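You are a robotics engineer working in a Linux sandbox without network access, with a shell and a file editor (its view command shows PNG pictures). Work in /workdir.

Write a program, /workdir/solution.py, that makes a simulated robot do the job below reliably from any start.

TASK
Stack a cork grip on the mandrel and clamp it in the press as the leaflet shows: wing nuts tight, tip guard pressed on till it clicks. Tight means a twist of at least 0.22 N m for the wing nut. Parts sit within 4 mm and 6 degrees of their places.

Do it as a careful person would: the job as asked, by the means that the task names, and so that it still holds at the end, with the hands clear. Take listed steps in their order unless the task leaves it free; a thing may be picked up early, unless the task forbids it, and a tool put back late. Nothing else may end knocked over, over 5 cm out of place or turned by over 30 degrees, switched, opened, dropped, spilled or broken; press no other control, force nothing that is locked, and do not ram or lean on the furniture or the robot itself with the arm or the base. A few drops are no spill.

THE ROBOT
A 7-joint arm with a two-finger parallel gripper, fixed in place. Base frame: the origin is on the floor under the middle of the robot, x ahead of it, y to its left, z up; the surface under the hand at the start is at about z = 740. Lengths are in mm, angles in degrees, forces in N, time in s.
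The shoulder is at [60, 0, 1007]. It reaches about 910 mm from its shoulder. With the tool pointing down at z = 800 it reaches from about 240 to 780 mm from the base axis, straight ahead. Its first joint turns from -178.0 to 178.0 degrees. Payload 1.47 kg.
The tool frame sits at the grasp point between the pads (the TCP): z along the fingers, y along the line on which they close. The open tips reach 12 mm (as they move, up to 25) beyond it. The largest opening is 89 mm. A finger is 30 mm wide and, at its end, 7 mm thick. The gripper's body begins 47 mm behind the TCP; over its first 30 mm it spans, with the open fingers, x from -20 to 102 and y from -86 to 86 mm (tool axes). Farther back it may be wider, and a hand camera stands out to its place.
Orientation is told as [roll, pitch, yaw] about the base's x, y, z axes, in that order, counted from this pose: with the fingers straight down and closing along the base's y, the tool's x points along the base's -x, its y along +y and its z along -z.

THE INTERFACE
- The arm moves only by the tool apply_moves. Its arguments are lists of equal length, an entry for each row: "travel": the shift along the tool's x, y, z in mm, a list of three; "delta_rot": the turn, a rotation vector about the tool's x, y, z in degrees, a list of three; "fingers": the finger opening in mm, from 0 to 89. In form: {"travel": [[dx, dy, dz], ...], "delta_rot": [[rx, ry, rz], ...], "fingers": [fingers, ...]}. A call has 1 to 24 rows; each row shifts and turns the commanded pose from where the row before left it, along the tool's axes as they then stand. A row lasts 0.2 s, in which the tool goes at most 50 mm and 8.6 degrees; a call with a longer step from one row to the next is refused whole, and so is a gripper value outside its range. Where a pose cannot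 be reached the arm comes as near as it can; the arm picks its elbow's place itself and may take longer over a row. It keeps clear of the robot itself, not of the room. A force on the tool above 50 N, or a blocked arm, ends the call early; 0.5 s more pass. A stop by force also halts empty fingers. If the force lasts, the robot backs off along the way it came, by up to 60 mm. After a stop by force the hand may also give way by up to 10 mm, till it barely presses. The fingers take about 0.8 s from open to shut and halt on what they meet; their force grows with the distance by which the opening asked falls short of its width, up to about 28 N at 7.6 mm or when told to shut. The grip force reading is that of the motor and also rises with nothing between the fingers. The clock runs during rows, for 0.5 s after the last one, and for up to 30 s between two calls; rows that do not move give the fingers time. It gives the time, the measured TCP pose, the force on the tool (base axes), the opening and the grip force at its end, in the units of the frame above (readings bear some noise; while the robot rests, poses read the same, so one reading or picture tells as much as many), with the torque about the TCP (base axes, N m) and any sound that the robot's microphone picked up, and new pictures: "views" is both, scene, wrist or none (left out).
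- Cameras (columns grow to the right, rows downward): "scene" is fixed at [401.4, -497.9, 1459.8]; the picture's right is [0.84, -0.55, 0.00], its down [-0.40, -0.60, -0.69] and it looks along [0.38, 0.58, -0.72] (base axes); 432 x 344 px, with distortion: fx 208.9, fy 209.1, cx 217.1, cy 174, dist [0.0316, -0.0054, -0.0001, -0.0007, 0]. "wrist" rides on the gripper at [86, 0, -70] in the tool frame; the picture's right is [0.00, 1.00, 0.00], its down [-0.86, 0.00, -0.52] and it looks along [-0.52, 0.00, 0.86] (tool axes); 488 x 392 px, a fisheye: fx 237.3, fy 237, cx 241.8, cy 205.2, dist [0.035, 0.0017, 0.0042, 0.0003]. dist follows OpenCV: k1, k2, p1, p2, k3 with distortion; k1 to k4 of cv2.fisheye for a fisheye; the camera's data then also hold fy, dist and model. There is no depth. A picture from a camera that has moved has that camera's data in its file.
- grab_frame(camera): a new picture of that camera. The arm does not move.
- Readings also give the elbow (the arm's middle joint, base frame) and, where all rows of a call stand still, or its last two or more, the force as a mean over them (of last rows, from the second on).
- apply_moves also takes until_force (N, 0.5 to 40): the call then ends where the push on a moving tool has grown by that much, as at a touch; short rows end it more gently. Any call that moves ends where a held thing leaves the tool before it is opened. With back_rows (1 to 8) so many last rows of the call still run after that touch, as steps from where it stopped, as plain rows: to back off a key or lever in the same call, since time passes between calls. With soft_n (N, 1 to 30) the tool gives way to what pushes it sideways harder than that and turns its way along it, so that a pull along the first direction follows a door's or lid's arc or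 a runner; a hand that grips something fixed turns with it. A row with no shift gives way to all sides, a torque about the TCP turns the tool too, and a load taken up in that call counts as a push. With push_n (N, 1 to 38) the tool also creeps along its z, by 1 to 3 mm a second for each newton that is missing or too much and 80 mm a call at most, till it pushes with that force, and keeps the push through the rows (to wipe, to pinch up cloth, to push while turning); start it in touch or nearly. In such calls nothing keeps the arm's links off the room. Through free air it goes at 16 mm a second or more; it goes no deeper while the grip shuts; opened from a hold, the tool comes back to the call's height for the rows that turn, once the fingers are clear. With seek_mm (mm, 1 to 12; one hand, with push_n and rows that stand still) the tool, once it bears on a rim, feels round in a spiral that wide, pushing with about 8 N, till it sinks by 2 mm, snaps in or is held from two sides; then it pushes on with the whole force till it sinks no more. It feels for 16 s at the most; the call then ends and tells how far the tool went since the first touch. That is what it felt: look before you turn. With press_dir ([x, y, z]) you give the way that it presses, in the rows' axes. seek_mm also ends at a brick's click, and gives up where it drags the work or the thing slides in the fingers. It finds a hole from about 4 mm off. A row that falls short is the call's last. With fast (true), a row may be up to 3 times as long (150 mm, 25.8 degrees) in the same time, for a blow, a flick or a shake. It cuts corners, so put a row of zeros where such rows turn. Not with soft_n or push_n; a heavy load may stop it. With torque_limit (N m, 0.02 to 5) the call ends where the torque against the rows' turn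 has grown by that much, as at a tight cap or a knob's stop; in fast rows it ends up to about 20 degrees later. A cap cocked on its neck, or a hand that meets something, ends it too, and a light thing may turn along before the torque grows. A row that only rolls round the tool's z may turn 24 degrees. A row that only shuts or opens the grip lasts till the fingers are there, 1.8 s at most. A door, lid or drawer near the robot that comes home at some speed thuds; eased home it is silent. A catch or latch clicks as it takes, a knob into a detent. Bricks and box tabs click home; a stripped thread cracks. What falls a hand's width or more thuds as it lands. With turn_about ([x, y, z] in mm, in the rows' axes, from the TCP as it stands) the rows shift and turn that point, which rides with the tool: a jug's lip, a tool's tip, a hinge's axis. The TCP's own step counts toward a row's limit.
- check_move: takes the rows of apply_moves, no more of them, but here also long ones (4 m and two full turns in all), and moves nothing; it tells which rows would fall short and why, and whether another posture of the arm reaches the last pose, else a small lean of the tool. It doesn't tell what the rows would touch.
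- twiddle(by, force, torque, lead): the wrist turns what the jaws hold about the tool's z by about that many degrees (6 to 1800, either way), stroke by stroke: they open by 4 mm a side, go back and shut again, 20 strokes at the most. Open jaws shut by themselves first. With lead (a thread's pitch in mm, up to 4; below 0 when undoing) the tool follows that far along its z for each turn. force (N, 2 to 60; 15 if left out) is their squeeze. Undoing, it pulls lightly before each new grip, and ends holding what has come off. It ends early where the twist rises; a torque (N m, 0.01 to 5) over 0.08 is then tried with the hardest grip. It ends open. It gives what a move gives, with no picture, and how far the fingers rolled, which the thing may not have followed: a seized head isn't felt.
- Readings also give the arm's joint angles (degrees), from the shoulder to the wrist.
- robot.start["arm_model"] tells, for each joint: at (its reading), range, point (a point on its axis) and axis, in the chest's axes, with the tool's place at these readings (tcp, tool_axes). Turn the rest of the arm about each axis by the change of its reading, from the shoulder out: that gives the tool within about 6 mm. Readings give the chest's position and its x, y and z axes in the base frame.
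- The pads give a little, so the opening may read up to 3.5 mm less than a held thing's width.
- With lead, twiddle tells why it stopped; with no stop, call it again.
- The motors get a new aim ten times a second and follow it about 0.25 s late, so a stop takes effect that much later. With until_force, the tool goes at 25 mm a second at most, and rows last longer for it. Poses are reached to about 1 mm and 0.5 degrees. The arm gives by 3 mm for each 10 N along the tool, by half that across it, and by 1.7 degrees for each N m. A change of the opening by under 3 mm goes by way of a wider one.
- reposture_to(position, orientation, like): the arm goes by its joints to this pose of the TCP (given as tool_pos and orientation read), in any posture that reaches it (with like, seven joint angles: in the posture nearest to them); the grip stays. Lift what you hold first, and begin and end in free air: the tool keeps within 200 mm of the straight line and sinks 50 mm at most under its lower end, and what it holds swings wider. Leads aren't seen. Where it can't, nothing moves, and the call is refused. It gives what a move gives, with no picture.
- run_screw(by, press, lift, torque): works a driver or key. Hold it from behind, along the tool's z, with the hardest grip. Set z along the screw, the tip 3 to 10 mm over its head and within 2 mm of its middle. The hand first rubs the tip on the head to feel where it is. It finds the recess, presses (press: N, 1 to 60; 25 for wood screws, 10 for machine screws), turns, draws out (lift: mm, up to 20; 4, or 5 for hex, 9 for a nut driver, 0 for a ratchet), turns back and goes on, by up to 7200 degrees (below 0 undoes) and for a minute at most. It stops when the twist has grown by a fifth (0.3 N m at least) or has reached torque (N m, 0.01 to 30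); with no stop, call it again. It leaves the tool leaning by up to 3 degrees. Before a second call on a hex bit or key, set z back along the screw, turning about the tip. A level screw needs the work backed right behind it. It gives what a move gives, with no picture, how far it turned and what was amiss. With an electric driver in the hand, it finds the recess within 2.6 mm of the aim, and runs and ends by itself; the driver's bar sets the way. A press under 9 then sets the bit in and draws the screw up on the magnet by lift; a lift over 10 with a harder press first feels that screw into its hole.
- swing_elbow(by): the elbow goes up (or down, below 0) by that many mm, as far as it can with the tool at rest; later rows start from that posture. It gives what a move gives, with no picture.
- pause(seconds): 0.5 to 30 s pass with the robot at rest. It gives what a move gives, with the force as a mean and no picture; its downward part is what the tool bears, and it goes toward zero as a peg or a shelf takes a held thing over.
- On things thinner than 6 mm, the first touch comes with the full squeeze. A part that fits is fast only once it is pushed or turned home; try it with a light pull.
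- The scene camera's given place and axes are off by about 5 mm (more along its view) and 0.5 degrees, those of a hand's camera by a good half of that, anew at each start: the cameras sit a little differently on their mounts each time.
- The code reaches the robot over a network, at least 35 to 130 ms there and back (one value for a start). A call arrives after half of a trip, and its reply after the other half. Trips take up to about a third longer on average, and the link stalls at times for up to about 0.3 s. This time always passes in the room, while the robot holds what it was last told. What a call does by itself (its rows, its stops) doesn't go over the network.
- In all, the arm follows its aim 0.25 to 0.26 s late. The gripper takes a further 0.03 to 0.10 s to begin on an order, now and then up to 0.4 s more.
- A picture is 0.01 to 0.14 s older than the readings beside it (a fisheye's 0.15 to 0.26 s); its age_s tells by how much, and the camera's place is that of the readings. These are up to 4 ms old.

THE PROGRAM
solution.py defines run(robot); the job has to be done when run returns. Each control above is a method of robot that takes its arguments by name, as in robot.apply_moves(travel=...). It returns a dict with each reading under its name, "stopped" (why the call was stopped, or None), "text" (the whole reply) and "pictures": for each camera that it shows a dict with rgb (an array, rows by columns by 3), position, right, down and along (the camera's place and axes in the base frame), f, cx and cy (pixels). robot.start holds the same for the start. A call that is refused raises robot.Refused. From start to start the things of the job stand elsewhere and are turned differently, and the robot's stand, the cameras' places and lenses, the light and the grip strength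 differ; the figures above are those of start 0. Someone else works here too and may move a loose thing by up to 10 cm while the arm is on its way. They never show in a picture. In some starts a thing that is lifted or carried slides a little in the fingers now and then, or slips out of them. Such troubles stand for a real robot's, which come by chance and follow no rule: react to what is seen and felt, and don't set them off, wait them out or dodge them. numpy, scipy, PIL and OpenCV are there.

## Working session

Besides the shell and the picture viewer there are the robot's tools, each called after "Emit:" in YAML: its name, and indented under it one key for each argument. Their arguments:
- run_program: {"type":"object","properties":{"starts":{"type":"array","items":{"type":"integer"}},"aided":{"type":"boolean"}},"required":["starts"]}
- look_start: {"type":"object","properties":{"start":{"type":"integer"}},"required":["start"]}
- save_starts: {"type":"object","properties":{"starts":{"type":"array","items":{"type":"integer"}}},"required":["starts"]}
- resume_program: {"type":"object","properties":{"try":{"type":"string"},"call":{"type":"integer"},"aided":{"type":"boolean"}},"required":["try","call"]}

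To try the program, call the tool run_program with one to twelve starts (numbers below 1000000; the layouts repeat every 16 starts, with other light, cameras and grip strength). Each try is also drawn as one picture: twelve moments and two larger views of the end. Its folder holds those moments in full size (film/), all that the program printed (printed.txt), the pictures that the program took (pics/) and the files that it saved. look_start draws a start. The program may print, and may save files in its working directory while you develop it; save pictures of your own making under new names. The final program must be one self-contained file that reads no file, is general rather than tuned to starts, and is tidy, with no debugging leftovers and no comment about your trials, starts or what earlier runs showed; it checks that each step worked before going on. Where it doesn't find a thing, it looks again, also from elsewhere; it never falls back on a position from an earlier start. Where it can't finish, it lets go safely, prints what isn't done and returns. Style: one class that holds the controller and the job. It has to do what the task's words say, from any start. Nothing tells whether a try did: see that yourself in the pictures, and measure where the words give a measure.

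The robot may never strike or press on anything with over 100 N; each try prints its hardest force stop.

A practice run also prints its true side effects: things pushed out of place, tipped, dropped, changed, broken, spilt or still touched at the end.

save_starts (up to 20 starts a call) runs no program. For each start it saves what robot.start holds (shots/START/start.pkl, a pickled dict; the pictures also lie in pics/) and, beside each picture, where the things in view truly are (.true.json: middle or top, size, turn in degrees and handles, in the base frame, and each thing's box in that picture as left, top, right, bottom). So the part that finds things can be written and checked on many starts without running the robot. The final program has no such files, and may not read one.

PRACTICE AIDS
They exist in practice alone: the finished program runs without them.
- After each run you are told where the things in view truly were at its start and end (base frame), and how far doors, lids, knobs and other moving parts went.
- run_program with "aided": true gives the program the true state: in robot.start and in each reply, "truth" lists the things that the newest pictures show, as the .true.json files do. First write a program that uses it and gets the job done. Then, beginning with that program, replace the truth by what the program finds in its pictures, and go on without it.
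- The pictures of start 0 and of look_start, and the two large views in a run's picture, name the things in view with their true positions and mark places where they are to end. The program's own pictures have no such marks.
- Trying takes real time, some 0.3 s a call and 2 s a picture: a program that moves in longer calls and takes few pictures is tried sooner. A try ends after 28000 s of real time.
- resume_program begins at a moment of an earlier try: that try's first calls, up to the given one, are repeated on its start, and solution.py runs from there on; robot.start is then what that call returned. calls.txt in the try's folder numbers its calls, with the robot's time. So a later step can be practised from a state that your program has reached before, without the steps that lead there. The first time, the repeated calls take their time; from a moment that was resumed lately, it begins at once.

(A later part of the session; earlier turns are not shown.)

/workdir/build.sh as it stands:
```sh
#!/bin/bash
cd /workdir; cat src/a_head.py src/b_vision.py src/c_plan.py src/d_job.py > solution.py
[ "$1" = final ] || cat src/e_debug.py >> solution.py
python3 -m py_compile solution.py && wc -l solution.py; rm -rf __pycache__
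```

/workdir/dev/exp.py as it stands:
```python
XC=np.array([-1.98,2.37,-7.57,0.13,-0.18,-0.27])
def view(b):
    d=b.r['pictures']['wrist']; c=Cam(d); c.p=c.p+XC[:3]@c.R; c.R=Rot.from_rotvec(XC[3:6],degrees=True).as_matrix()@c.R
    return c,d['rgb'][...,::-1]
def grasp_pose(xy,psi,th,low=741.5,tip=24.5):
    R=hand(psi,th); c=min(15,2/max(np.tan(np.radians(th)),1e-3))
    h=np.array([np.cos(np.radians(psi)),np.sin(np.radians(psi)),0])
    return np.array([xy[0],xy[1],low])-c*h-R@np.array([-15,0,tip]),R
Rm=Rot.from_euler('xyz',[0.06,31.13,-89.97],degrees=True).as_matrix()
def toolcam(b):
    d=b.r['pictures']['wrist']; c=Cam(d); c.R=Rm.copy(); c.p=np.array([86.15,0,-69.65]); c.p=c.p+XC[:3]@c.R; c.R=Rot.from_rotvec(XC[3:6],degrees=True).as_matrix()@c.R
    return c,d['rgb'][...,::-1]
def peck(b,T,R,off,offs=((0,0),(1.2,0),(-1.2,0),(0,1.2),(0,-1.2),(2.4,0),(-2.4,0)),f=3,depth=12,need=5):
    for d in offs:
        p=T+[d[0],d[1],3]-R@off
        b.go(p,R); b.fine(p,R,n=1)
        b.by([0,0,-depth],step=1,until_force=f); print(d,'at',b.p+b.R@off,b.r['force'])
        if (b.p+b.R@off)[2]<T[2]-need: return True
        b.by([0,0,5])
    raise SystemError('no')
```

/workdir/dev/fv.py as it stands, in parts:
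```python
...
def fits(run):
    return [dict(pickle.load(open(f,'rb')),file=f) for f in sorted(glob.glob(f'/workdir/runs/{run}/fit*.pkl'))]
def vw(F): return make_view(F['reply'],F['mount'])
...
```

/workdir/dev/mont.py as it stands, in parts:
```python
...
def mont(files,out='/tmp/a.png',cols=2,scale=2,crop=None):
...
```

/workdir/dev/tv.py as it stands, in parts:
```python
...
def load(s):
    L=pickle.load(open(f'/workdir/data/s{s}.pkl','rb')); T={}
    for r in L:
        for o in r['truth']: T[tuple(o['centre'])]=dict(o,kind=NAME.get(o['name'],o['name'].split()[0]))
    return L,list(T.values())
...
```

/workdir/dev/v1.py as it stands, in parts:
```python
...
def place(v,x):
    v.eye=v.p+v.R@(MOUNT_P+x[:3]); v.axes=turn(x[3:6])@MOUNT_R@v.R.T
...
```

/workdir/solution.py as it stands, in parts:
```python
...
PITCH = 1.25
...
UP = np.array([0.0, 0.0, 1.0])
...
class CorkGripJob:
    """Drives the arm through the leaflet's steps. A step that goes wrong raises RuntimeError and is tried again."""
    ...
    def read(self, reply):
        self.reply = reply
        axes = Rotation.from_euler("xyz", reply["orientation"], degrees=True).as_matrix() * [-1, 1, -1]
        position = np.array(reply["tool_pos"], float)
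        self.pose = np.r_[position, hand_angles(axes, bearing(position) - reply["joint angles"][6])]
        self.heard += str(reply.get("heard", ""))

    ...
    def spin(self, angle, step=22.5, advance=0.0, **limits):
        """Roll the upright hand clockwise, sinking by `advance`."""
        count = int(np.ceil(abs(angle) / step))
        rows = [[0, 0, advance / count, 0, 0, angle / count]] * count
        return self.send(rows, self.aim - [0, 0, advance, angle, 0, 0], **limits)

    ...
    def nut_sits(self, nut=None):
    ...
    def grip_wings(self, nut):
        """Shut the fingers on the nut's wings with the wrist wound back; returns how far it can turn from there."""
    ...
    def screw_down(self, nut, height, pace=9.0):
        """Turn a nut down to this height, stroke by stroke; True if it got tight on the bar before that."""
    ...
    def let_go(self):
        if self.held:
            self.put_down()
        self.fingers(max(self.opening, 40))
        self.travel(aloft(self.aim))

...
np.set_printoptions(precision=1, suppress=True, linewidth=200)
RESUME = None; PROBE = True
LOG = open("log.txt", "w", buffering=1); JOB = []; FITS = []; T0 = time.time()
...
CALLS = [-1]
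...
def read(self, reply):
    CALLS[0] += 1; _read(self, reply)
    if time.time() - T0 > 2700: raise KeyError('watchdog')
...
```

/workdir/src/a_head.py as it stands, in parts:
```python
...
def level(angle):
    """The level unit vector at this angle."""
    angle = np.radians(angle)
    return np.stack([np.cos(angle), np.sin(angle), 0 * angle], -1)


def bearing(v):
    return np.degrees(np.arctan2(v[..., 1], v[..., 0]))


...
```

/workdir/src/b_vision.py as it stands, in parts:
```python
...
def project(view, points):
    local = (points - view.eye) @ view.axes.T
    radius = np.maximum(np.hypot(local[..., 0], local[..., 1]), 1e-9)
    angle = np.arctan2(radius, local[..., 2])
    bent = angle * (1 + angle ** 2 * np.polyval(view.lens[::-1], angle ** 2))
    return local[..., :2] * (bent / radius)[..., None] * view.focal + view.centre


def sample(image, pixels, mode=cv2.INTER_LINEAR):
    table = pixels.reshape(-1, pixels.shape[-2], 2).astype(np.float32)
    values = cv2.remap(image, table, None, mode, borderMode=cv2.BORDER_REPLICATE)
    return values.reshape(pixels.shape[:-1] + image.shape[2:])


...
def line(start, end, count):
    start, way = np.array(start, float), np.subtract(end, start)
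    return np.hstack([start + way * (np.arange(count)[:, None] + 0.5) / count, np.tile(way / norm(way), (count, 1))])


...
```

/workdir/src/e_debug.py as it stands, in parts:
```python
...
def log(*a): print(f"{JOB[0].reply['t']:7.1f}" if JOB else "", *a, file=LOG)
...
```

```bash
cd /workdir; for s in 4 15; do sed -n '/> attempt guard/,$p' runs/029_start$s/log.txt | cut -c1-260 | grep -E "tip|guard|touch|release"| head -20; done
```

```text
  635.2 > attempt guard real 1055
  635.2 > take ('guard', array([ 619.7, -146.8,  769. ,  -13.3,    0. ,    0. ]), 16.0, 30.0, np.float64(2.5)) real 1055
  639.8   fit take guard [ 619.  -146.5  740. ] d [-0.7  0.4  0. ] [0. 0. 0.] s 1.08 true ([620.0, -147.0, 749.0], [740.0, 758.0], 85.0, 0)
  647.4       thread_on_tip 5 [ 581.    29.9 1022.6   -0.     0.2    0. ] err [ 0.4 -0.2  0.4  0.1  0.1  0. ] F [0.1, -0.2, 0.7] Tz -0.01 gap 15.6 foot [580.3  29.9 993.4] 
  648.6   fit slide guard [579.6  28.9 992. ] d [0.  0.2 0.2] [0. 0. 0.] s 1.04 true ([581.0, 29.0, 1002.0], [992.0, 1011.0], 99.0, 0)
  648.6   tip [599.3  29.8 955. ] true ([600.0, 30.0, 849.0], [743.0, 955.0], 79.0, 0)
  650.2       touch_down 1 [598.9  30.4 991.    0.    0.2   0.1] err [-1.2  0.6 -0.2  0.1  0.1  0.1] F [-0.5, -0.6, -0.8] Tz -0.02 gap 15.6 foot [598.2  30.5 961.8] 
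  653.1       touch_down 11 [599.7  30.  975.6  -0.    0.1   0.1] err [-0.4  0.2  0.4  0.1  0.   0.1] F [-0.1, 0.7, -0.3] Tz 0.02 gap 15.6 foot [598.9  30.1 946.4] 
  656.9       add_guard 14 [599.9  29.8 971.9  -0.1   0.2   0.2] err [-0.1 -0.1 10.6 -0.   0.1  0.2] F [-1.1, 0.7, 0.7] Tz -0.02 gap 15.6 foot [599.2  29.9 942.7] stopped in row 14: the force on the tool changed by as much as was ask snap
  657.9       release 1 [599.2  29.8 971.2  -0.1  -0.1  -0.2] err [-0.7  0.  -0.7 -0.  -0.3 -0.4] F [0.3, 0.3, -0.3] Tz 0.01 gap 31.6   
  657.9 > guard_sits real 1179
  660.1   fit guard_sits guard [599.2  29.4 941.5] d [-0.7 -0.7 -1.5] [0. 0. 0.] s 0.89 true ([600.0, 30.0, 952.0], [943.0, 962.0], 103.0, 0)
  660.1 < guard_sits True
  663.3 > attempt guard real 1160
  663.3 > take ('guard', array([ 771.1, -136.9,  772.7,   60.4,   41. ,    0. ]), 16.0, 30.0, np.float64(1.4)) real 1161
  672.1   fit take guard [ 773.7 -131.2  740. ] d [-0.7 -0.2  0. ] [0. 0. 0.] s 1.11 true ([774.0, -131.0, 749.0], [740.0, 758.0], 37.0, 0)
  681.9       thread_on_tip 9 [ 605.5  -70.6 1025.1    0.5   41.4   -0.4] err [-0.8 -0.2 -0.6  0.4  0.5 -0.4] F [-0.2, -0.1, 0.0] Tz -0.01 gap 16.0 foot [612.9 -70.7 992.5] 
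  683.0   fit slide guard [614.1 -70.2 993.6] d [ 0.  -0.1  0. ] [0. 0. 0.] s 0.97 true ([615.0, -70.0, 1003.0], [994.0, 1012.0], -24.0, 0)
  683.0   tip [650.3 -69.8 955. ] true ([650.0, -70.0, 849.0], [743.0, 955.0], 96.0, 0)
  684.2       touch_down 2 [644.4 -69.6 995.9  -0.1  40.8   0.1] err [ 1.2  0.2  1.2 -0.2 -0.1  0.1] F [-0.3, -0.2, 0.0] Tz -0.04 gap 16.0 foot [651.5 -69.6 963.2] 
  687.1       touch_down 11 [643.  -69.8 978.3  -0.2  40.7   0.1] err [-0.2  0.  -0.4 -0.3 -0.2  0.1] F [0.2, 0.4, 0.8] Tz -0.02 gap 16.0 foot [650.  -69.8 945.6] 
  690.3       add_guard 14 [643.  -70.1 975.2  -0.4  40.9   0.2] err [-0.1 -0.3 10.6 -0.4  0.1  0.2] F [-4.0, 1.6, 4.7] Tz 0.02 gap 15.6 foot [650.1 -70.  942.5] stopped in row 13: the force on the tool changed by as much as was ask snap
  691.3       release 1 [643.6 -69.1 975.3  -0.4  41.    0.2] err [ 0.6  1.   0.1  0.   0.1 -0. ] F [-0.6, 0.5, -1.3] Tz 0.04 gap 31.5   
  691.3 > guard_sits real 1287
  693.7   fit guard_sits guard [649.1 -69.8 940.9] d [-0.7  0.5 -2.1] [0. 0. 0.] s 0.88 true ([651.0, -70.0, 952.0], [943.0, 962.0], -23.0, 0)
  693.7 < guard_sits True
```

```bash
cd /workdir; cat > /tmp/t.py <<'E'
import pickle,glob,sys
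for run in sys.argv[1:]:
    print(run)
    for f in sorted(glob.glob(f'runs/{run}/fit*.pkl')):
        F=pickle.load(open(f,'rb'))
        if F['placed']<10: continue
        T=F['reply'].get('truth',[])
        s=' '.join(f"{o['name'].split()[-1]} {o['centre']} {o['foot_top_z']} t{o['tilt']};" for o in T if o['name'] in('steel mandrel','press bar') or ('nut' in o['name'] and o['centre'][2]>900))
        print(f[-7:-4],F['reply']['t'],F['who'],F['kind'],s)
E
python3 /tmp/t.py 029_start13 029_start6 | cut -c1-330
```

```text
029_start13
065 473.9 take black mandrel [600.0, -120.0, 849.0] [743.0, 955.0] t0; bar [588.0, -312.0, 747.0] [740.0, 755.0] t0;
066 483.3 slide black mandrel [600.0, -120.0, 849.0] [743.0, 955.0] t0; bar [588.0, -312.0, 747.0] [740.0, 755.0] t0;
067 483.3 slide black mandrel [600.0, -120.0, 849.0] [743.0, 955.0] t0; bar [588.0, -312.0, 747.0] [740.0, 755.0] t0;
068 483.3 tip tip mandrel [600.0, -120.0, 849.0] [743.0, 955.0] t0; bar [588.0, -312.0, 747.0] [740.0, 755.0] t0;
069 492.4 <genexpr> top mandrel [600.0, -120.0, 849.0] [743.0, 955.0] t0; bar [588.0, -312.0, 747.0] [740.0, 755.0] t0;
070 492.4 <genexpr> top mandrel [600.0, -120.0, 849.0] [743.0, 955.0] t0; bar [588.0, -312.0, 747.0] [740.0, 755.0] t0;
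071 496.1 take bar mandrel [600.0, -120.0, 849.0] [743.0, 955.0] t0; bar [588.0, -312.0, 747.0] [740.0, 755.0] t0;
072 507.9 slide bar mandrel [600.0, -120.0, 849.0] [743.0, 955.0] t0; bar [600.0, -140.0, 1001.0] [993.0, 1008.0] t0;
073 523.4 <genexpr> bar mandrel [600.0, -120.0, 849.0] [743.0, 955.0] t0; bar [601.0, -120.0, 924.0] [916.0, 931.0] t0;
074 523.4 <genexpr> top mandrel [600.0, -120.0, 849.0] [743.0, 955.0] t0; bar [601.0, -120.0, 924.0] [916.0, 931.0] t0;
075 529.8 take nut mandrel [600.0, -120.0, 849.0] [743.0, 955.0] t0; bar [601.0, -120.0, 924.0] [916.0, 931.0] t0;
076 540.7 slide nut mandrel [600.0, -120.0, 849.0] [743.0, 955.0] t0; bar [601.0, -120.0, 924.0] [916.0, 931.0] t0; nut [598.0, -59.0, 976.0] [966.0, 987.0] t0;
077 550.5 nut_sits nut mandrel [600.0, -120.0, 849.0] [743.0, 955.0] t0; bar [601.0, -120.0, 924.0] [916.0, 931.0] t0; nut [600.0, -60.0, 950.0] [940.0, 960.0] t0;
078 554.7 take nut mandrel [600.0, -120.0, 849.0] [743.0, 955.0] t0; bar [601.0, -120.0, 924.0] [916.0, 931.0] t0; nut [600.0, -60.0, 950.0] [940.0, 960.0] t0;
079 566.0 slide nut mandrel [600.0, -120.0, 849.0] [743.0, 955.0] t0; bar [601.0, -120.0, 924.0] [916.0, 931.0] t0; nut [600.0, -181.0, 977.0] [967.0, 987.0] t0; nut [600.0, -60.0, 950.0] [940.0, 960.0] t0;
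080 576.3 nut_sits nut mandrel [600.0, -120.0, 849.0] [743.0, 955.0] t0; bar [601.0, -120.0, 924.0] [916.0, 931.0] t0; nut [600.0, -180.0, 950.0] [940.0, 960.0] t0; nut [600.0, -60.0, 950.0] [940.0, 960.0] t0;
081 578.0 nut_sits nut mandrel [600.0, -120.0, 849.0] [743.0, 955.0] t0; bar [601.0, -120.0, 924.0] [916.0, 931.0] t0; nut [600.0, -180.0, 950.0] [940.0, 960.0] t0; nut [600.0, -60.0, 950.0] [940.0, 960.0] t0;
082 579.7 nut_sits nut mandrel [600.0, -120.0, 849.0] [743.0, 955.0] t0; bar [601.0, -120.0, 924.0] [916.0, 931.0] t0; nut [600.0, -180.0, 950.0] [940.0, 960.0] t0; nut [600.0, -60.0, 950.0] [940.0, 960.0] t0;
083 812.8 take guard mandrel [600.0, -120.0, 854.0] [748.0, 960.0] t0; bar [600.0, -120.0, 925.0] [915.0, 934.0] t1; nut [600.0, -60.0, 943.0] [933.0, 953.0] t0;
084 825.5 slide guard mandrel [600.0, -120.0, 854.0] [748.0, 960.0] t0; bar [600.0, -120.0, 925.0] [916.0, 934.0] t1; nut [600.0, -180.0, 941.0] [931.0, 951.0] t0; nut [600.0, -60.0, 943.0] [933.0, 953.0] t0;
085 825.5 tip tip mandrel [600.0, -120.0, 854.0] [748.0, 960.0] t0; bar [600.0, -120.0, 925.0] [916.0, 934.0] t1; nut [600.0, -180.0, 941.0] [931.0, 951.0] t0; nut [600.0, -60.0, 943.0] [933.0, 953.0] t0;
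086 836.3 slide guard mandrel [600.0, -120.0, 853.0] [747.0, 959.0] t0; bar [600.0, -120.0, 925.0] [916.0, 934.0] t1; nut [600.0, -180.0, 941.0] [931.0, 951.0] t0; nut [600.0, -60.0, 943.0] [933.0, 953.0] t0;
087 836.3 tip tip mandrel [600.0, -120.0, 853.0] [747.0, 959.0] t0; bar [600.0, -120.0, 925.0] [916.0, 934.0] t1; nut [600.0, -180.0, 941.0] [931.0, 951.0] t0; nut [600.0, -60.0, 943.0] [933.0, 953.0] t0;
088 853.3 slide guard mandrel [600.0, -120.0, 853.0] [747.0, 959.0] t0; bar [600.0, -120.0, 925.0] [916.0, 934.0] t1; nut [600.0, -180.0, 941.0] [931.0, 951.0] t0; nut [600.0, -60.0, 943.0] [933.0, 953.0] t0;
089 853.3 tip tip mandrel [600.0, -120.0, 853.0] [747.0, 959.0] t0; bar [600.0, -120.0, 925.0] [916.0, 934.0] t1; nut [600.0, -180.0, 941.0] [931.0, 951.0] t0; nut [600.0, -60.0, 943.0] [933.0, 953.0] t0;
090 882.9 guard_sits guard mandrel [600.0, -120.0, 849.0] [743.0, 955.0] t0; bar [600.0, -120.0, 925.0] [915.0, 934.0] t1; nut [600.0, -180.0, 941.0] [931.0, 951.0] t0; nut [600.0, -60.0, 943.0] [933.0, 953.0] t0;
029_start6
057 307.7 take black mandrel [600.0, 30.0, 849.0] [743.0, 955.0] t0; bar [433.0, -272.0, 747.0] [740.0, 755.0] t0;
058 318.4 slide black mandrel [600.0, 30.0, 849.0] [743.0, 955.0] t0; bar [433.0, -272.0, 747.0] [740.0, 755.0] t0;
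059 318.4 slide black mandrel [600.0, 30.0, 849.0] [743.0, 955.0] t0; bar [433.0, -272.0, 747.0] [740.0, 755.0] t0;
060 318.4 tip tip mandrel [600.0, 30.0, 849.0] [743.0, 955.0] t0; bar [433.0, -272.0, 747.0] [740.0, 755.0] t0;
061 331.5 <genexpr> top mandrel [600.0, 30.0, 849.0] [743.0, 955.0] t0; bar [433.0, -272.0, 747.0] [740.0, 755.0] t0;
062 331.5 <genexpr> top mandrel [600.0, 30.0, 849.0] [743.0, 955.0] t0; bar [433.0, -272.0, 747.0] [740.0, 755.0] t0;
063 336.0 take bar mandrel [600.0, 30.0, 849.0] [743.0, 955.0] t0; bar [433.0, -272.0, 747.0] [740.0, 755.0] t0;
064 346.8 slide bar mandrel [600.0, 30.0, 849.0] [743.0, 955.0] t0; bar [600.0, 50.0, 1000.0] [993.0, 1008.0] t0;
065 362.4 <genexpr> bar mandrel [600.0, 30.0, 849.0] [743.0, 955.0] t0; bar [599.0, 31.0, 924.0] [916.0, 931.0] t0;
066 362.4 <genexpr> top mandrel [600.0, 30.0, 849.0] [743.0, 955.0] t0; bar [599.0, 31.0, 924.0] [916.0, 931.0] t0;
067 366.8 take nut mandrel [600.0, 30.0, 849.0] [743.0, 955.0] t0; bar [599.0, 31.0, 924.0] [916.0, 931.0] t0;
068 378.4 slide nut mandrel [600.0, 30.0, 849.0] [743.0, 955.0] t0; bar [599.0, 31.0, 924.0] [916.0, 931.0] t0; nut [599.0, 89.0, 977.0] [967.0, 987.0] t0;
069 388.1 nut_sits nut mandrel [600.0, 30.0, 849.0] [743.0, 955.0] t0; bar [599.0, 31.0, 924.0] [916.0, 931.0] t0; nut [600.0, 90.0, 950.0] [940.0, 960.0] t0;
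070 392.8 take nut mandrel [600.0, 30.0, 849.0] [743.0, 955.0] t0; bar [599.0, 31.0, 924.0] [916.0, 931.0] t0; nut [600.0, 90.0, 950.0] [940.0, 960.0] t0;
071 401.0 slide nut mandrel [600.0, 30.0, 849.0] [743.0, 955.0] t0; bar [599.0, 31.0, 924.0] [916.0, 931.0] t0; nut [600.0, 90.0, 950.0] [940.0, 960.0] t0; nut [600.0, -30.0, 976.0] [966.0, 986.0] t0;
072 410.6 nut_sits nut mandrel [600.0, 30.0, 849.0] [743.0, 955.0] t0; bar [599.0, 31.0, 924.0] [916.0, 931.0] t0; nut [600.0, 90.0, 950.0] [940.0, 960.0] t0; nut [600.0, -30.0, 950.0] [940.0, 960.0] t0;
073 412.3 nut_sits nut mandrel [600.0, 30.0, 849.0] [743.0, 955.0] t0; bar [599.0, 31.0, 924.0] [916.0, 931.0] t0; nut [600.0, 90.0, 950.0] [940.0, 960.0] t0; nut [600.0, -30.0, 950.0] [940.0, 960.0] t0;
074 413.9 nut_sits nut mandrel [600.0, 30.0, 849.0] [743.0, 955.0] t0; bar [599.0, 31.0, 924.0] [916.0, 931.0] t0; nut [600.0, 90.0, 950.0] [940.0, 960.0] t0; nut [600.0, -30.0, 950.0] [940.0, 960.0] t0;
075 649.0 take guard mandrel [600.0, 30.0, 849.0] [743.0, 955.0] t0; bar [599.0, 30.0, 925.0] [915.0, 934.0] t1; nut [600.0, 90.0, 944.0] [933.0, 954.0] t0; nut [600.0, -30.0, 941.0] [931.0, 951.0] t0;
076 659.4 slide guard mandrel [600.0, 30.0, 849.0] [743.0, 955.0] t0; bar [599.0, 30.0, 925.0] [915.0, 934.0] t1; nut [600.0, 90.0, 944.0] [933.0, 954.0] t0; nut [600.0, -30.0, 941.0] [931.0, 951.0] t0;
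077 659.4 tip tip mandrel [600.0, 30.0, 849.0] [743.0, 955.0] t0; bar [599.0, 30.0, 925.0] [915.0, 934.0] t1; nut [600.0, 90.0, 944.0] [933.0, 954.0] t0; nut [600.0, -30.0, 941.0] [931.0, 951.0] t0;
078 672.4 guard_sits guard mandrel [600.0, 30.0, 849.0] [743.0, 955.0] t0; bar [599.0, 30.0, 925.0] [915.0, 934.0] t1; nut [600.0, 90.0, 944.0] [933.0, 954.0] t0; nut [600.0, -30.0, 941.0] [931.0, 951.0] t0;
```

```bash
cd /workdir; sed -n '/> attempt tightening/,/> attempt guard/p' runs/029_start13/log.txt | cut -c1-220 | awk '!/grip_wings/' 
```

```text
  576.3 > attempt tightening real 750
  576.3 > nut_sits namespace(place=array([599.8, -60. , 939.7]), yaw=np.float64(-0.36155048032682235)) real 750
  578.0       looks_at 5 [ 619.3  -60.3 1020.8   -0.1   -0.1    0.1] err [-1.  -0.3  0.8 -0.1 -0.1  0.1] F [-0.3, 0.0, -0.9] Tz -0.01 gap 47.3   
  578.0   fit nut_sits nut [598.6 -59.6 937.7] d [-1.2  0.4 -2. ] [ 0.   0.  -0.5] s 0.85 true ([600.0, -60.0, 950.0], [940.0, 960.0], 0.0, 0)
  578.0 < nut_sits True
  578.0 > nut_sits namespace(place=array([ 599.8, -180. ,  939.7]), yaw=np.float64(-81.69401786855346)) real 752
  579.7       looks_at 5 [ 622.8 -181.1 1018.7   -0.1   -0.1    0.1] err [ 2.5 -1.1 -1.3 -0.1 -0.1  0.1] F [-0.3, 0.3, -0.1] Tz 0.0 gap 47.3   
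  579.7   fit nut_sits nut [ 600.9 -178.9  939.3] d [ 1.1  1.  -0.4] [0.  0.  5.7] s 0.94 true ([600.0, -180.0, 950.0], [940.0, 960.0], -81.0, 0)
  579.7 < nut_sits True
  579.7 > screw_down namespace(place=array([599.8, -60. , 939.7]), yaw=np.float64(-0.8528928075774223)) 933.8 real 754
  586.5       screw_down 4 [600.  -59.8 974.8 -91.   -0.1   0.3] err [ 0.1  0.1  0.  -0.3 -0.1  0.3] F [2.8, 1.4, 0.0] Tz 0.02 gap 3.3   
  594.5       screw_down 8 [599.9 -59.4 974.7 -90.9  -0.2   0. ] err [ 0.1  0.6  0.6 -0.2 -0.1  0. ] F [1.3, 2.5, 1.3] Tz 0.05 gap 3.2   
  601.6       screw_down 8 [600.  -59.  973.6 -90.7  -0.2   0.1] err [ 0.4  1.   0.  -0.1 -0.1  0.1] F [-1.3, 2.6, 1.7] Tz 0.02 gap 3.2   
  609.1       screw_down 9 [600.  -59.3 972.4 -90.8  -0.2   0.2] err [ 0.2  0.6 -0.5 -0.2 -0.   0.2] F [-2.4, 1.8, 0.3] Tz 0.03 gap 3.2   
  616.2       screw_down 8 [600.  -59.  972.5 -90.6  -0.3   0. ] err [ 0.2  0.9  0.3  0.1 -0.1 -0. ] F [-2.6, 2.4, 0.0] Tz -0.02 gap 3.6   
  623.8       screw_down 9 [599.9 -59.3 972.  -90.6  -0.3   0. ] err [ 0.1  0.4  0.1  0.  -0.1  0. ] F [-1.9, 2.0, 1.6] Tz 0.03 gap 3.3   
  632.5       screw_down 9 [600.  -59.3 970.4 -90.8  -0.3   0.2] err [ 0.1  0.8 -0.3 -0.1 -0.3  0.2] F [-0.2, 3.2, -0.3] Tz 0.03 gap 3.2   
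  639.5       screw_down 8 [600.2 -59.4 969.6 -90.9  -0.3   0.1] err [ 0.4  0.6 -0.4 -0.2 -0.3  0.1] F [-0.3, 2.4, -0.8] Tz 0.05 gap 3.1   
  647.7       screw_down 8 [600.  -58.3 969.5 -90.8  -0.4   0.1] err [ 0.3  2.1 -0.2 -0.1 -0.5  0.1] F [-1.8, 2.5, 1.4] Tz 0.03 gap 3.1   
  654.9       screw_down 8 [599.7 -59.7 968.8 -79.9  -0.2   0.5] err [-0.2  0.2 -0.2 -0.4 -0.1  0.5] F [2.0, 0.9, 1.0] Tz 0.06 gap 3.5   
  654.9 < screw_down False
  654.9 > screw_down namespace(place=array([ 599.8, -180. ,  939.7]), yaw=np.float64(-76.03707815050754)) 928.4 9.0 real 826
  661.2       screw_down 2 [ 600.1 -180.2  974.8 -101.6   -0.    -0.1] err [ 0.2 -0.1 -0.2  0.2  0.1 -0.1] F [-1.4, 0.9, -0.4] Tz 0.0 gap 3.2   
  669.7       screw_down 9 [ 600.2 -179.6  975.  -101.9   -0.     0. ] err [ 0.5  0.4  0.5 -0.2  0.  -0. ] F [0.5, -0.3, -0.7] Tz -0.01 gap 3.2   
  677.2       screw_down 8 [ 600.2 -179.9  973.7 -101.8    0.1    0.2] err [ 0.2 -0.1 -0.2 -0.2  0.2  0.2] F [0.1, -0.1, 0.2] Tz 0.03 gap 3.5   
  684.4       screw_down 8 [ 600.2 -179.4  972.8 -101.8   -0.2    0.1] err [ 0.1  0.5 -0.3 -0.2 -0.1  0.1] F [-2.1, 1.0, -0.9] Tz 0.0 gap 3.2   
  691.8       screw_down 8 [ 600.3 -179.3  972.6 -101.9   -0.1    0.1] err [ 0.3  0.7  0.2 -0.2  0.   0.1] F [-0.7, 0.2, 1.8] Tz 0.06 gap 3.2   
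  698.8       screw_down 8 [ 600.  -179.8  971.6 -102.     0.1    0.2] err [-0.1 -0.1 -0.2 -0.3  0.2  0.2] F [0.4, -0.7, -1.4] Tz 0.03 gap 3.3   
  706.1       screw_down 8 [ 600.  -179.7  970.8 -101.7   -0.1    0. ] err [ 0.  -0.  -0.2  0.  -0.   0. ] F [0.4, 0.2, 0.0] Tz 0.01 gap 3.4   
  714.6       screw_down 9 [ 600.1 -179.1  970.3 -102.    -0.2    0.1] err [ 0.8  1.1 -0.1 -0.2 -0.2  0. ] F [2.2, 0.7, 0.1] Tz 0.01 gap 3.4   
  721.8       screw_down 8 [ 600.  -179.8  970.  -101.6   -0.1    0.1] err [ 0.5 -0.   0.3  0.  -0.   0. ] F [-1.1, 0.4, 1.6] Tz -0.05 gap 3.4   
  730.1       screw_down 9 [ 600.2 -179.7  969.3 -101.8   -0.3    0. ] err [ 0.3  0.3  0.  -0.1 -0.4  0.1] F [-1.3, 3.1, 0.2] Tz 0.07 gap 2.8   
  738.3       screw_down 8 [ 600.3 -179.5  968.5 -101.8   -0.3    0. ] err [ 0.5  0.7 -0.2 -0.1 -0.3  0.1] F [-3.6, 2.1, -0.1] Tz 0.04 gap 3.0   
  748.4       screw_down 20 [ 599.8 -179.8  967.9 -102.1   -0.2    0.2] err [-0.1  0.1 -0.2 -0.4 -0.2  0.2] F [-0.1, -0.1, -0.4] Tz 0.01 gap 3.1   
  758.8       screw_down 20 [ 599.8 -179.7  967.8 -102.1   -0.3    0.2] err [-0.2  0.2  0.2 -0.4 -0.4  0.2] F [3.0, 0.7, 0.5] Tz 0.05 gap 3.1   
  769.1       screw_down 20 [ 600.  -179.   966.8 -101.6   -0.2    0.3] err [ 0.4  1.1 -0.2  0.1 -0.2  0.3] F [1.7, 2.3, -0.7] Tz 0.02 gap 3.0   
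  780.0       screw_down 21 [ 599.7 -179.7  967.6  -70.1   -0.2    0.5] err [ 0.   0.2  1.2 31.5 -0.2  0.5] F [1.7, 0.8, -0.2] Tz 0.01 gap 3.1   stopped in row 18: the torque grew by the amount asked; the commanded 
  780.0 < screw_down True
  780.0 > screw_down namespace(place=array([599.8, -60. , 933.8]), yaw=np.float64(-79.90000000000003)) 928.4 9.0 real 1071
  793.3       screw_down 9 [600.  -59.8 968.5 -45.9  -0.1   0.1] err [ 0.4  0.2 -0.1 44.8 -0.1  0.2] F [1.9, -0.3, 1.5] Tz -0.12 gap 3.1   stopped in row 8: the torque grew by the amount asked; the commanded p
  793.3 < screw_down True
  793.3 > screw_down namespace(place=array([ 599.8, -180. ,  931. ]), yaw=np.float64(-70.10000000000002)) 926.9739583333334 4.0 real 1191
  799.8       screw_down 8 [ 600.  -180.1  966.5  -69.7   -0.1    0. ] err [ 0.3  0.1  0.2 31.9 -0.1  0. ] F [-1.1, -1.3, 1.0] Tz 0.1 gap 3.1   stopped in row 2: the torque grew by the amount asked; the commanded p
  799.8 < screw_down True
  799.8 > screw_down namespace(place=array([599.8, -60. , 933.3]), yaw=np.float64(-45.9)) 928.4 4.0 real 1270
  806.5       screw_down 12 [599.8 -59.6 968.4 -52.    0.4   0.1] err [-0.1  0.3  0.1 38.7  0.4  0.1] F [-0.7, -0.2, 3.0] Tz 0.0 gap 3.1   stopped in row 3: the torque grew by the amount asked; the commanded p
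  806.5 < screw_down True
  807.7       clamp 1 [599.8 -59.6 968.4 -52.    0.4   0.1] err [0. 0. 0. 0. 0. 0.] F [-0.3, 0.4, 0.2] Tz -0.01 gap 45.9   
  807.7 > attempt guard real 1365
```

```bash
cd /workdir; mkdir -p exp; cat > mkexp.sh <<'E'
#!/bin/bash
# mkexp.sh state.pkl [exp.py]
cd /workdir; ./build.sh
python3 - "$1" <<'P' >> solution.py
import sys
print("RESUME =", repr(open(sys.argv[1],'rb').read()))
P
[ -n "$2" ] && cat "$2" >> solution.py
python3 -m py_compile solution.py; rm -rf __pycache__
E
chmod +x mkexp.sh
cat > exp/lvl.py <<'E'

def state(j, tag):
    r = j.robot.grab_frame(camera='scene'); CALLS[0] += 1
    T = r.get('truth', [])
    print(tag, [round(n.place[2], 2) for n in j.nuts], ' '.join(f"{o['name'].split()[-1]} {o['centre'][2]} {o['foot_top_z']} t{o['tilt']};" for o in T if o['name'] in ('steel mandrel', 'press bar') or 'nut' in o['name']), 'real', round(time.time() - T0))
def stroke(j, nut, steps, size):
    room = j.grip_wings(nut); out = [j.reply['torque'][2]]
    for _ in range(steps):
        if room < size:
            room = j.grip_wings(nut); out.append('g')
        before = j.pose[3]; j.spin(size, 7.5, size * PITCH / 360); room -= size
        nut.place, nut.yaw = nut.place - (before - j.pose[3]) * PITCH / 360 * UP, j.pose[3]
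        out.append(j.reply['torque'][2])
        if out[-1] > 0.36: break
    print('  stroke', round(nut.place[2], 2), out)
    return out[-1]
def run(robot):
    JOB.append(CorkGripJob(robot)); j = JOB[0]
    j.__dict__.update(pickle.loads(RESUME))
    A, B = j.nuts
    for n in j.nuts: j.nut_sits(n)
    state(j, 'start')
    j.screw_down(A, 933.6); state(j, 'A')
    j.screw_down(A, 932.9); state(j, 'A')
    j.screw_down(A, 932.2); state(j, 'A')
    j.screw_down(B, 933.6); state(j, 'B')
    for k in range(9):
        t = stroke(j, B, 3, 30); state(j, 'B')
        if t > 0.2: break
    for k in range(3):
        ta = stroke(j, A, 3, 15); state(j, 'A')
        tb = stroke(j, B, 3, 15); state(j, 'B')
        if min(ta, tb) > 0.33: break
    j.let_go(); state(j, 'end')
    robot.pause(seconds=10); state(j, 'end')
E
./mkexp.sh runs/029_start6/state_14_224.pkl exp/lvl.py; sed -n 222,228p runs/029_start6/calls.txt | cut -c1-150
```

```text
1191 solution.py
222 407.9 s apply_moves
223 409.2 s apply_moves
224 410.6 s apply_moves
225 412.3 s apply_moves
226 413.9 s apply_moves
227 415.8 s apply_moves
228 416.6 s apply_moves
```

Emit:
resume_program:
  try: "029_start6"
  call: 224
  aided: true

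```text
start 6: the program ran to its end; ended at 727 s after 217 calls; force stops 0; side effects: none; picture: runs/030_start6/film.png
truly, at the start (base frame, mm): steel mandrel middle [731.0, 198.0, 851.0], turned 90.0 degrees; black cork ring middle [779.0, 76.0, 746.0], turned 164.0 degrees; red cork ring middle [418.0, 28.0, 746.0], turned -140.0 degrees; plain cork ring middle [529.0, -41.0, 746.0], turned 139.0 degrees; plain cork ring middle [482.0, 19.0, 746.0], turned 24.0 degrees; long cork ring middle [328.0, 239.0, 753.0], turned 63.0 degrees; green cork ring middle [635.0, -399.0, 746.0], turned 61.0 degrees; long cork ring middle [680.0, 351.0, 753.0], turned -70.0 degrees; plain cork ring middle [418.0, 159.0, 746.0], turned 41.0 degrees; red cork ring middle [703.0, -166.0, 746.0], turned -170.0 degrees; black cork ring middle [718.0, 106.0, 746.0], turned -94.0 degrees; press bar middle [433.0, -272.0, 747.0], turned 110.0 degrees; wing nut middle [564.0, 365.0, 750.0], turned 174.0 degrees; wing nut middle [688.0, -8.0, 750.0], turned 20.0 degrees; tip guard middle [534.0, -316.0, 749.0], turned -23.0 degrees
truly, at the end (base frame, mm): steel mandrel middle [600.0, 30.0, 849.0], turned 89.0 degrees; red cork ring middle [600.0, 30.0, 898.0], turned -139.0 degrees; plain cork ring middle [600.0, 30.0, 809.0], turned -179.0 degrees; plain cork ring middle [600.0, 30.0, 885.0], turned 41.0 degrees; long cork ring middle [600.0, 30.0, 828.0], turned 21.0 degrees; green cork ring middle [600.0, 30.0, 847.0], turned 98.0 degrees; long cork ring middle [600.0, 30.0, 866.0], turned -112.0 degrees; plain cork ring middle [600.0, 30.0, 797.0], turned 5.0 degrees; red cork ring middle [600.0, 30.0, 784.0], turned -175.0 degrees; black cork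 ring middle [600.0, 30.0, 771.0], turned -133.0 degrees; press bar middle [600.0, 30.0, 924.0], turned 90.0 degrees; wing nut middle [600.0, 90.0, 942.0], turned 166.0 degrees; wing nut middle [600.0, -30.0, 941.0], turned -179.0 degrees; tip guard middle [534.0, -316.0, 749.0], turned -23.0 degrees; cork grip leaflet middle [881.0, -322.0, 873.0], turned -95.0 degrees
 nut 942.0 [932.0, 952.0] t0; nut 950.0 [940.0, 960.0] t0; real 655
B [np.float64(932.2), np.float64(933.6)] mandrel 849.0 [743.0, 955.0] t0; bar 924.0 [916.0, 931.0] t0; nut 942.0 [932.0, 952.0] t0; nut 943.0 [933.0, 953.0] t0; real 755
  stroke 933.29 [-0.01, 0.01, 0.05, 0.05]
B [np.float64(932.2), np.float64(933.29)] mandrel 849.0 [743.0, 955.0] t0; bar 924.0 [916.0, 931.0] t0; nut 942.0 [932.0, 952.0] t0; nut 943.0 [933.0, 953.0] t0; real 766
  stroke 932.97 [0.04, 0.04, 'g', 0.02, 'g', 0.05]
B [np.float64(932.2), np.float64(932.97)] mandrel 849.0 [743.0, 955.0] t0; bar 924.0 [916.0, 931.0] t0; nut 942.0 [932.0, 952.0] t0; nut 943.0 [933.0, 953.0] t0; real 787
  stroke 932.66 [0.01, -0.02, 0.03, 0.02]
B [np.float64(932.2), np.float64(932.66)] mandrel 849.0 [743.0, 955.0] t0; bar 924.0 [916.0, 931.0] t0; nut 942.0 [932.0, 952.0] t0; nut 943.0 [933.0, 953.0] t0; real 799
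  stroke 932.35 [-0.06, 0.04, 'g', 0.01, 'g', 0.07]
B [np.float64(932.2), np.float64(932.35)] mandrel 849.0 [743.0, 955.0] t0; bar 924.0 [916.0, 931.0] t0; nut 942.0 [932.0, 952.0] t0; nut 942.0 [932.0, 952.0] t0; real 824
  stroke 932.04 [-0.03, 0.03, 0.0, 0.03]
B [np.float64(932.2), np.float64(932.04)] mandrel 849.0 [743.0, 955.0] t0; bar 924.0 [916.0, 931.0] t0; nut 942.0 [932.0, 952.0] t0; nut 942.0 [932.0, 952.0] t0; real 839
  stroke 931.72 [-0.01, 0.03, 'g', 0.04, 'g', 0.02]
B [np.float64(932.2), np.float64(931.72)] mandrel 849.0 [743.0, 955.0] t0; bar 924.0 [916.0, 931.0] t0; nut 942.0 [932.0, 952.0] t0; nut 942.0 [932.0, 952.0] t0; real 860
  stroke 931.52 [0.01, 0.03, 0.78]
B [np.float64(932.2), np.float64(931.52)] mandrel 849.0 [743.0, 955.0] t0; bar 924.0 [916.0, 932.0] t0; nut 942.0 [932.0, 952.0] t0; nut 942.0 [931.0, 952.0] t0; real 872
  stroke 932.15 [0.01, 0.43]
A [np.float64(932.15), np.float64(931.52)] mandrel 849.0 [743.0, 955.0] t0; bar 924.0 [916.0, 932.0] t0; nut 942.0 [932.0, 952.0] t0; nut 942.0 [931.0, 952.0] t0; real 886
  stroke 931.47 [0.69, 0.86]
B [np.float64(932.15), np.float64(931.47)] mandrel 849.0 [743.0, 955.0] t0; bar 924.0 [916.0, 932.0] t0; nut 942.0 [932.0, 952.0] t0; nut 941.0 [931.0, 952.0] t0; real 897
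end [np.float64(932.15), np.float64(931.47)] mandrel 849.0 [743.0, 955.0] t0; bar 924.0 [916.0, 932.0] t0; nut 942.0 [932.0, 952.0] t0; nut 941.0 [931.0, 952.0] t0; real 902
end [np.float64(932.15), np.float64(931.47)] mandrel 849.0 [743.0, 955.0] t0; bar 924.0 [916.0, 932.0] t0; nut 942.0 [932.0, 952.0] t0; nut 941.0 [931.0, 952.0] t0; real 907
```

```bash
cd /workdir; cat dev/fv.py; cat dev/tv.py | head -40; cat > /tmp/t.py <<'E'
exec(open('dev/fv.py').read())
I=[]
for run in ('029_start13','029_start4','029_start6','029_start15','028_start2','028_start3'):
    for F in fits(run):
        if F['kind']=='mandrel':
            v=vw(F); p=project(v,F['place']).astype(int)
            im=v.rgb.astype(np.uint8)[max(p[1]-30,0):p[1]+50,p[0]-30:p[0]+30]
            print(run,p,im.shape,(F['out'][0]-F['place']).round(1),F['true'])
            im=cv2.resize(im,None,fx=4,fy=4,interpolation=cv2.INTER_CUBIC)
            q=(project(v,F['place'])-p+30+.5)*4
            cv2.line(im,(0,int(q[1])),(40,int(q[1])),(255,0,0),1)
            I.append(im)
mont(I,cols=6,scale=1)
E
python3 /tmp/t.py
```

```text
exec(open('/workdir/dev/tv.py').read())
import glob
def fits(run):
    return [dict(pickle.load(open(f,'rb')),file=f) for f in sorted(glob.glob(f'/workdir/runs/{run}/fit*.pkl'))]
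def vw(F): return make_view(F['reply'],F['mount'])
def crop(view,p,size=40,k=4,gain=1.3):
    m=np.round(project(view,np.array(p,float)))
    w=cv2.getRectSubPix(np.ascontiguousarray(view.rgb[...,::-1]).astype(np.uint8),(2*size+1,2*size+1),(float(np.clip(m[0],0,487)),float(np.clip(m[1],0,391))))
    return cv2.resize(cv2.convertScaleAbs(w,alpha=gain),None,fx=k,fy=k,interpolation=cv2.INTER_CUBIC)
import pickle,sys,time,numpy as np
np.set_printoptions(precision=2,suppress=True,linewidth=200)
exec(open('/workdir/src/a_head.py').read()+open('/workdir/src/b_vision.py').read()+open('/workdir/src/c_plan.py').read())
NAME={'steel mandrel':'mandrel','press bar':'bar','wing nut':'nut','tip guard':'guard','cork grip leaflet':'leaflet'}
def load(s):
    L=pickle.load(open(f'/workdir/data/s{s}.pkl','rb')); T={}
    for r in L:
        for o in r['truth']: T[tuple(o['centre'])]=dict(o,kind=NAME.get(o['name'],o['name'].split()[0]))
    return L,list(T.values())
def near(T,p): return min(T,key=lambda o:norm(np.array(o['centre'][:2])-p[:2]))
def draw(view,kind,place,axes,size=30,k=5,gain=1.5):
    E=outline(kind,(view.eye-place)@axes); uv=project(view,place+E[:,:3]@axes.T); m=np.round((uv.min(0)+uv.max(0))/2)
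    w=cv2.getRectSubPix(np.ascontiguousarray(view.rgb[...,::-1]).astype(np.uint8),(2*size+1,2*size+1),(float(np.clip(m[0],0,487)),float(np.clip(m[1],0,391))))
    w=cv2.resize(cv2.convertScaleAbs(w,alpha=gain),None,fx=k,fy=k,interpolation=cv2.INTER_CUBIC)
    for p in (uv-m+size+.5)*k-.5: cv2.circle(w,(int(p[0]*8),int(p[1]*8)),8,(0,255,0),-1,cv2.LINE_AA,3)
    return w
sys.path.insert(0,'/workdir/dev')
from mont import mont
029_start13 [241 198] (80, 60, 3) [-11.9  -1.6   0. ] ([600.0, -102.0, 882.0], [775.0, 988.0], 89.0, 0)
029_start13 [242 207] (80, 60, 3) [-9.9 -1.   0. ] ([612.0, -100.0, 881.0], [775.0, 987.0], 90.0, 0)
029_start13 [242 214] (80, 60, 3) [7.1 1.1 0. ] ([620.0, -99.0, 882.0], [776.0, 988.0], 89.0, 1)
029_start13 [242 209] (80, 60, 3) [-9.3 -1.6  0. ] ([612.0, -100.0, 881.0], [775.0, 987.0], 88.0, 2)
029_start13 [242 216] (80, 60, 3) [11.3  1.9  0. ] ([750.0, 70.0, 886.0], [780.0, 992.0], 87.0, 3)
029_start13 [242 207] (80, 60, 3) [3.2 0.5 0. ] ([740.0, 70.0, 887.0], [781.0, 993.0], 87.0, 3)
029_start13 [241 199] (80, 60, 3) [-0.5 -0.3  0. ] ([602.0, -101.0, 881.0], [775.0, 987.0], 87.0, 2)
029_start4 [240 203] (80, 60, 3) [-1.   0.1  0. ] ([596.0, 47.0, 881.0], [775.0, 987.0], 90.0, 0)
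029_start6 [240 200] (80, 60, 3) [-1.  -0.2  0. ] ([596.0, 45.0, 882.0], [776.0, 988.0], 90.0, 0)
029_start15 [242 203] (80, 60, 3) [-0.5  0.1  0. ] ([649.0, -52.0, 881.0], [775.0, 987.0], 90.0, 0)
028_start2 [241 199] (80, 60, 3) [-0.5  0.1  0. ] ([595.0, 46.0, 881.0], [775.0, 987.0], 91.0, 0)
028_start3 [242 200] (80, 60, 3) [-0.1  0.1  0. ] ([647.0, -2.0, 881.0], [775.0, 987.0], 90.0, 0)
```

View /tmp/a.png

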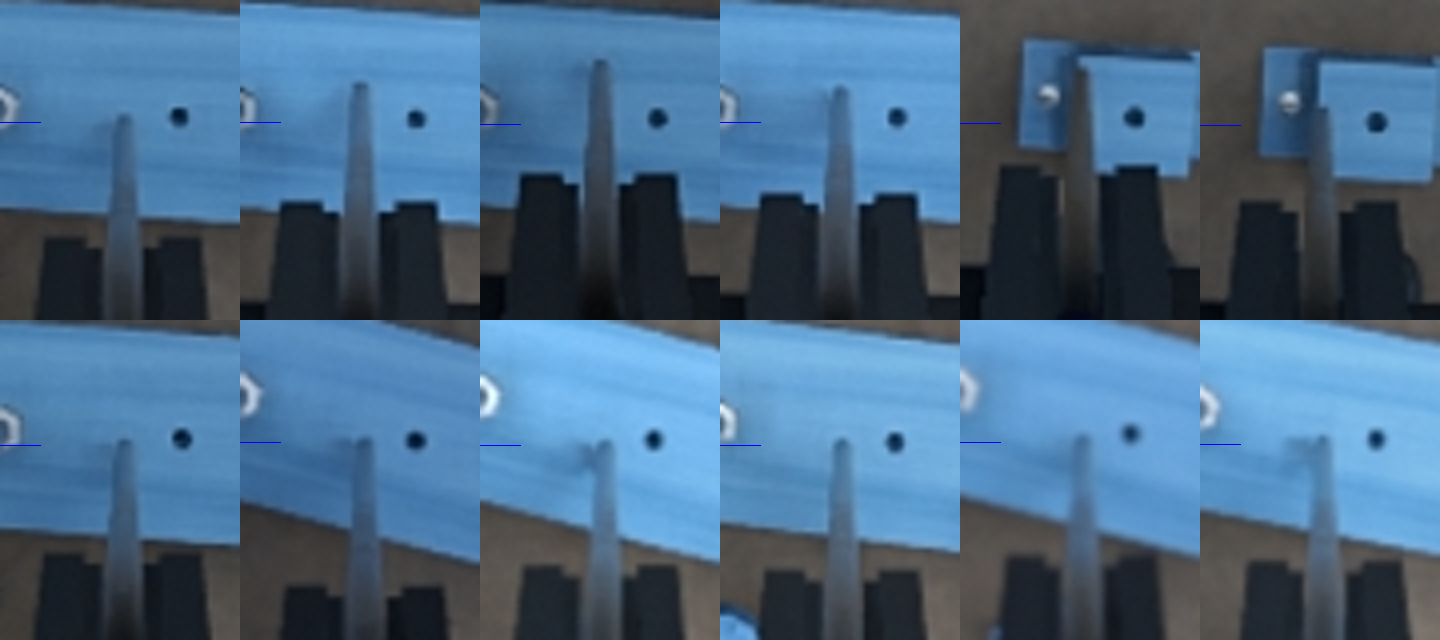

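```bash
cd /workdir; cat > /tmp/t.py <<'E'
exec(open('dev/fv.py').read())
def find_foot(view, point, heading):
    spots = point + np.arange(-28, 28, 0.25)[:, None] * level(heading)
    blue = sample(view.log[..., 2], project(view, spots[:, None] + [[-0.7], [0], [0.7]] * level(heading + 90)), cv2.INTER_CUBIC)
    step = 8*ndimage.gaussian_filter1d(blue.mean(1), 4, order=1)
    k=step.argmax(); s2=np.where(abs(np.arange(len(step))-k)>16,step,0).max()
    return spots[k] - 2.7 * level(heading), step.max(), s2
import os
for run in sorted(os.listdir('runs')):
    if run<'024': continue
    for F in fits(run):
        if F['kind']=='mandrel' and F.get('held'):
            v=vw(F); h=bearing(v.tool[:,0])
            p,s,s2=find_foot(v,F['place'],h)
            print(run,F['file'][-7:-4],'new',((p-F['place'])@level(h)).round(1),round(s,2),round(s2,2),'old',((F['out'][0]-F['place'])@level(h)).round(1),'true',((np.array(F['true'][0])-F['place'])@level(h)).round(1),F['true'][3])
E
python3 /tmp/t.py
```

```text
026_start0 002 new -0.7 0.27 0.04 old -0.5 true -0.0 0
026_start1 002 new 0.3 0.29 0.05 old 0.3 true 0.8 0
026_start12 002 new -0.7 0.27 0.05 old -0.8 true 0.5 0
026_start8 003 new -1.2 0.2 0.04 old -1.5 true -0.5 0
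028_start14 003 new -0.2 0.23 0.04 old -0.1 true 1.0 0
028_start2 001 new -0.2 0.19 0.03 old -0.5 true -0.0 0
028_start3 001 new 0.1 0.24 0.04 old -0.1 true 0.4 0
028_start5 002 new -0.9 0.15 0.04 old -2.5 true 0.6 0
029_start13 001 new -0.2 0.24 0.06 old -12.0 true 1.0 0
029_start13 002 new 10.5 0.21 0.05 old -10.0 true 12.3 0
029_start13 003 new 18.8 0.19 0.03 old 7.2 true 20.9 1
029_start13 004 new 8.8 0.22 0.06 old -9.4 true 13.1 2
029_start13 005 new 23.3 0.29 0.23 old 11.4 true 21.2 3
029_start13 006 new 21.8 0.3 0.3 old 3.2 true 9.7 3
029_start13 009 new -0.5 0.27 0.05 old -0.5 true 3.6 2
029_start15 002 new -0.4 0.29 0.04 old -0.5 true 0.8 0
029_start4 001 new -1.2 0.29 0.03 old -1.0 true -0.3 0
029_start6 001 new -1.0 0.26 0.04 old -1.0 true 0.0 0
```

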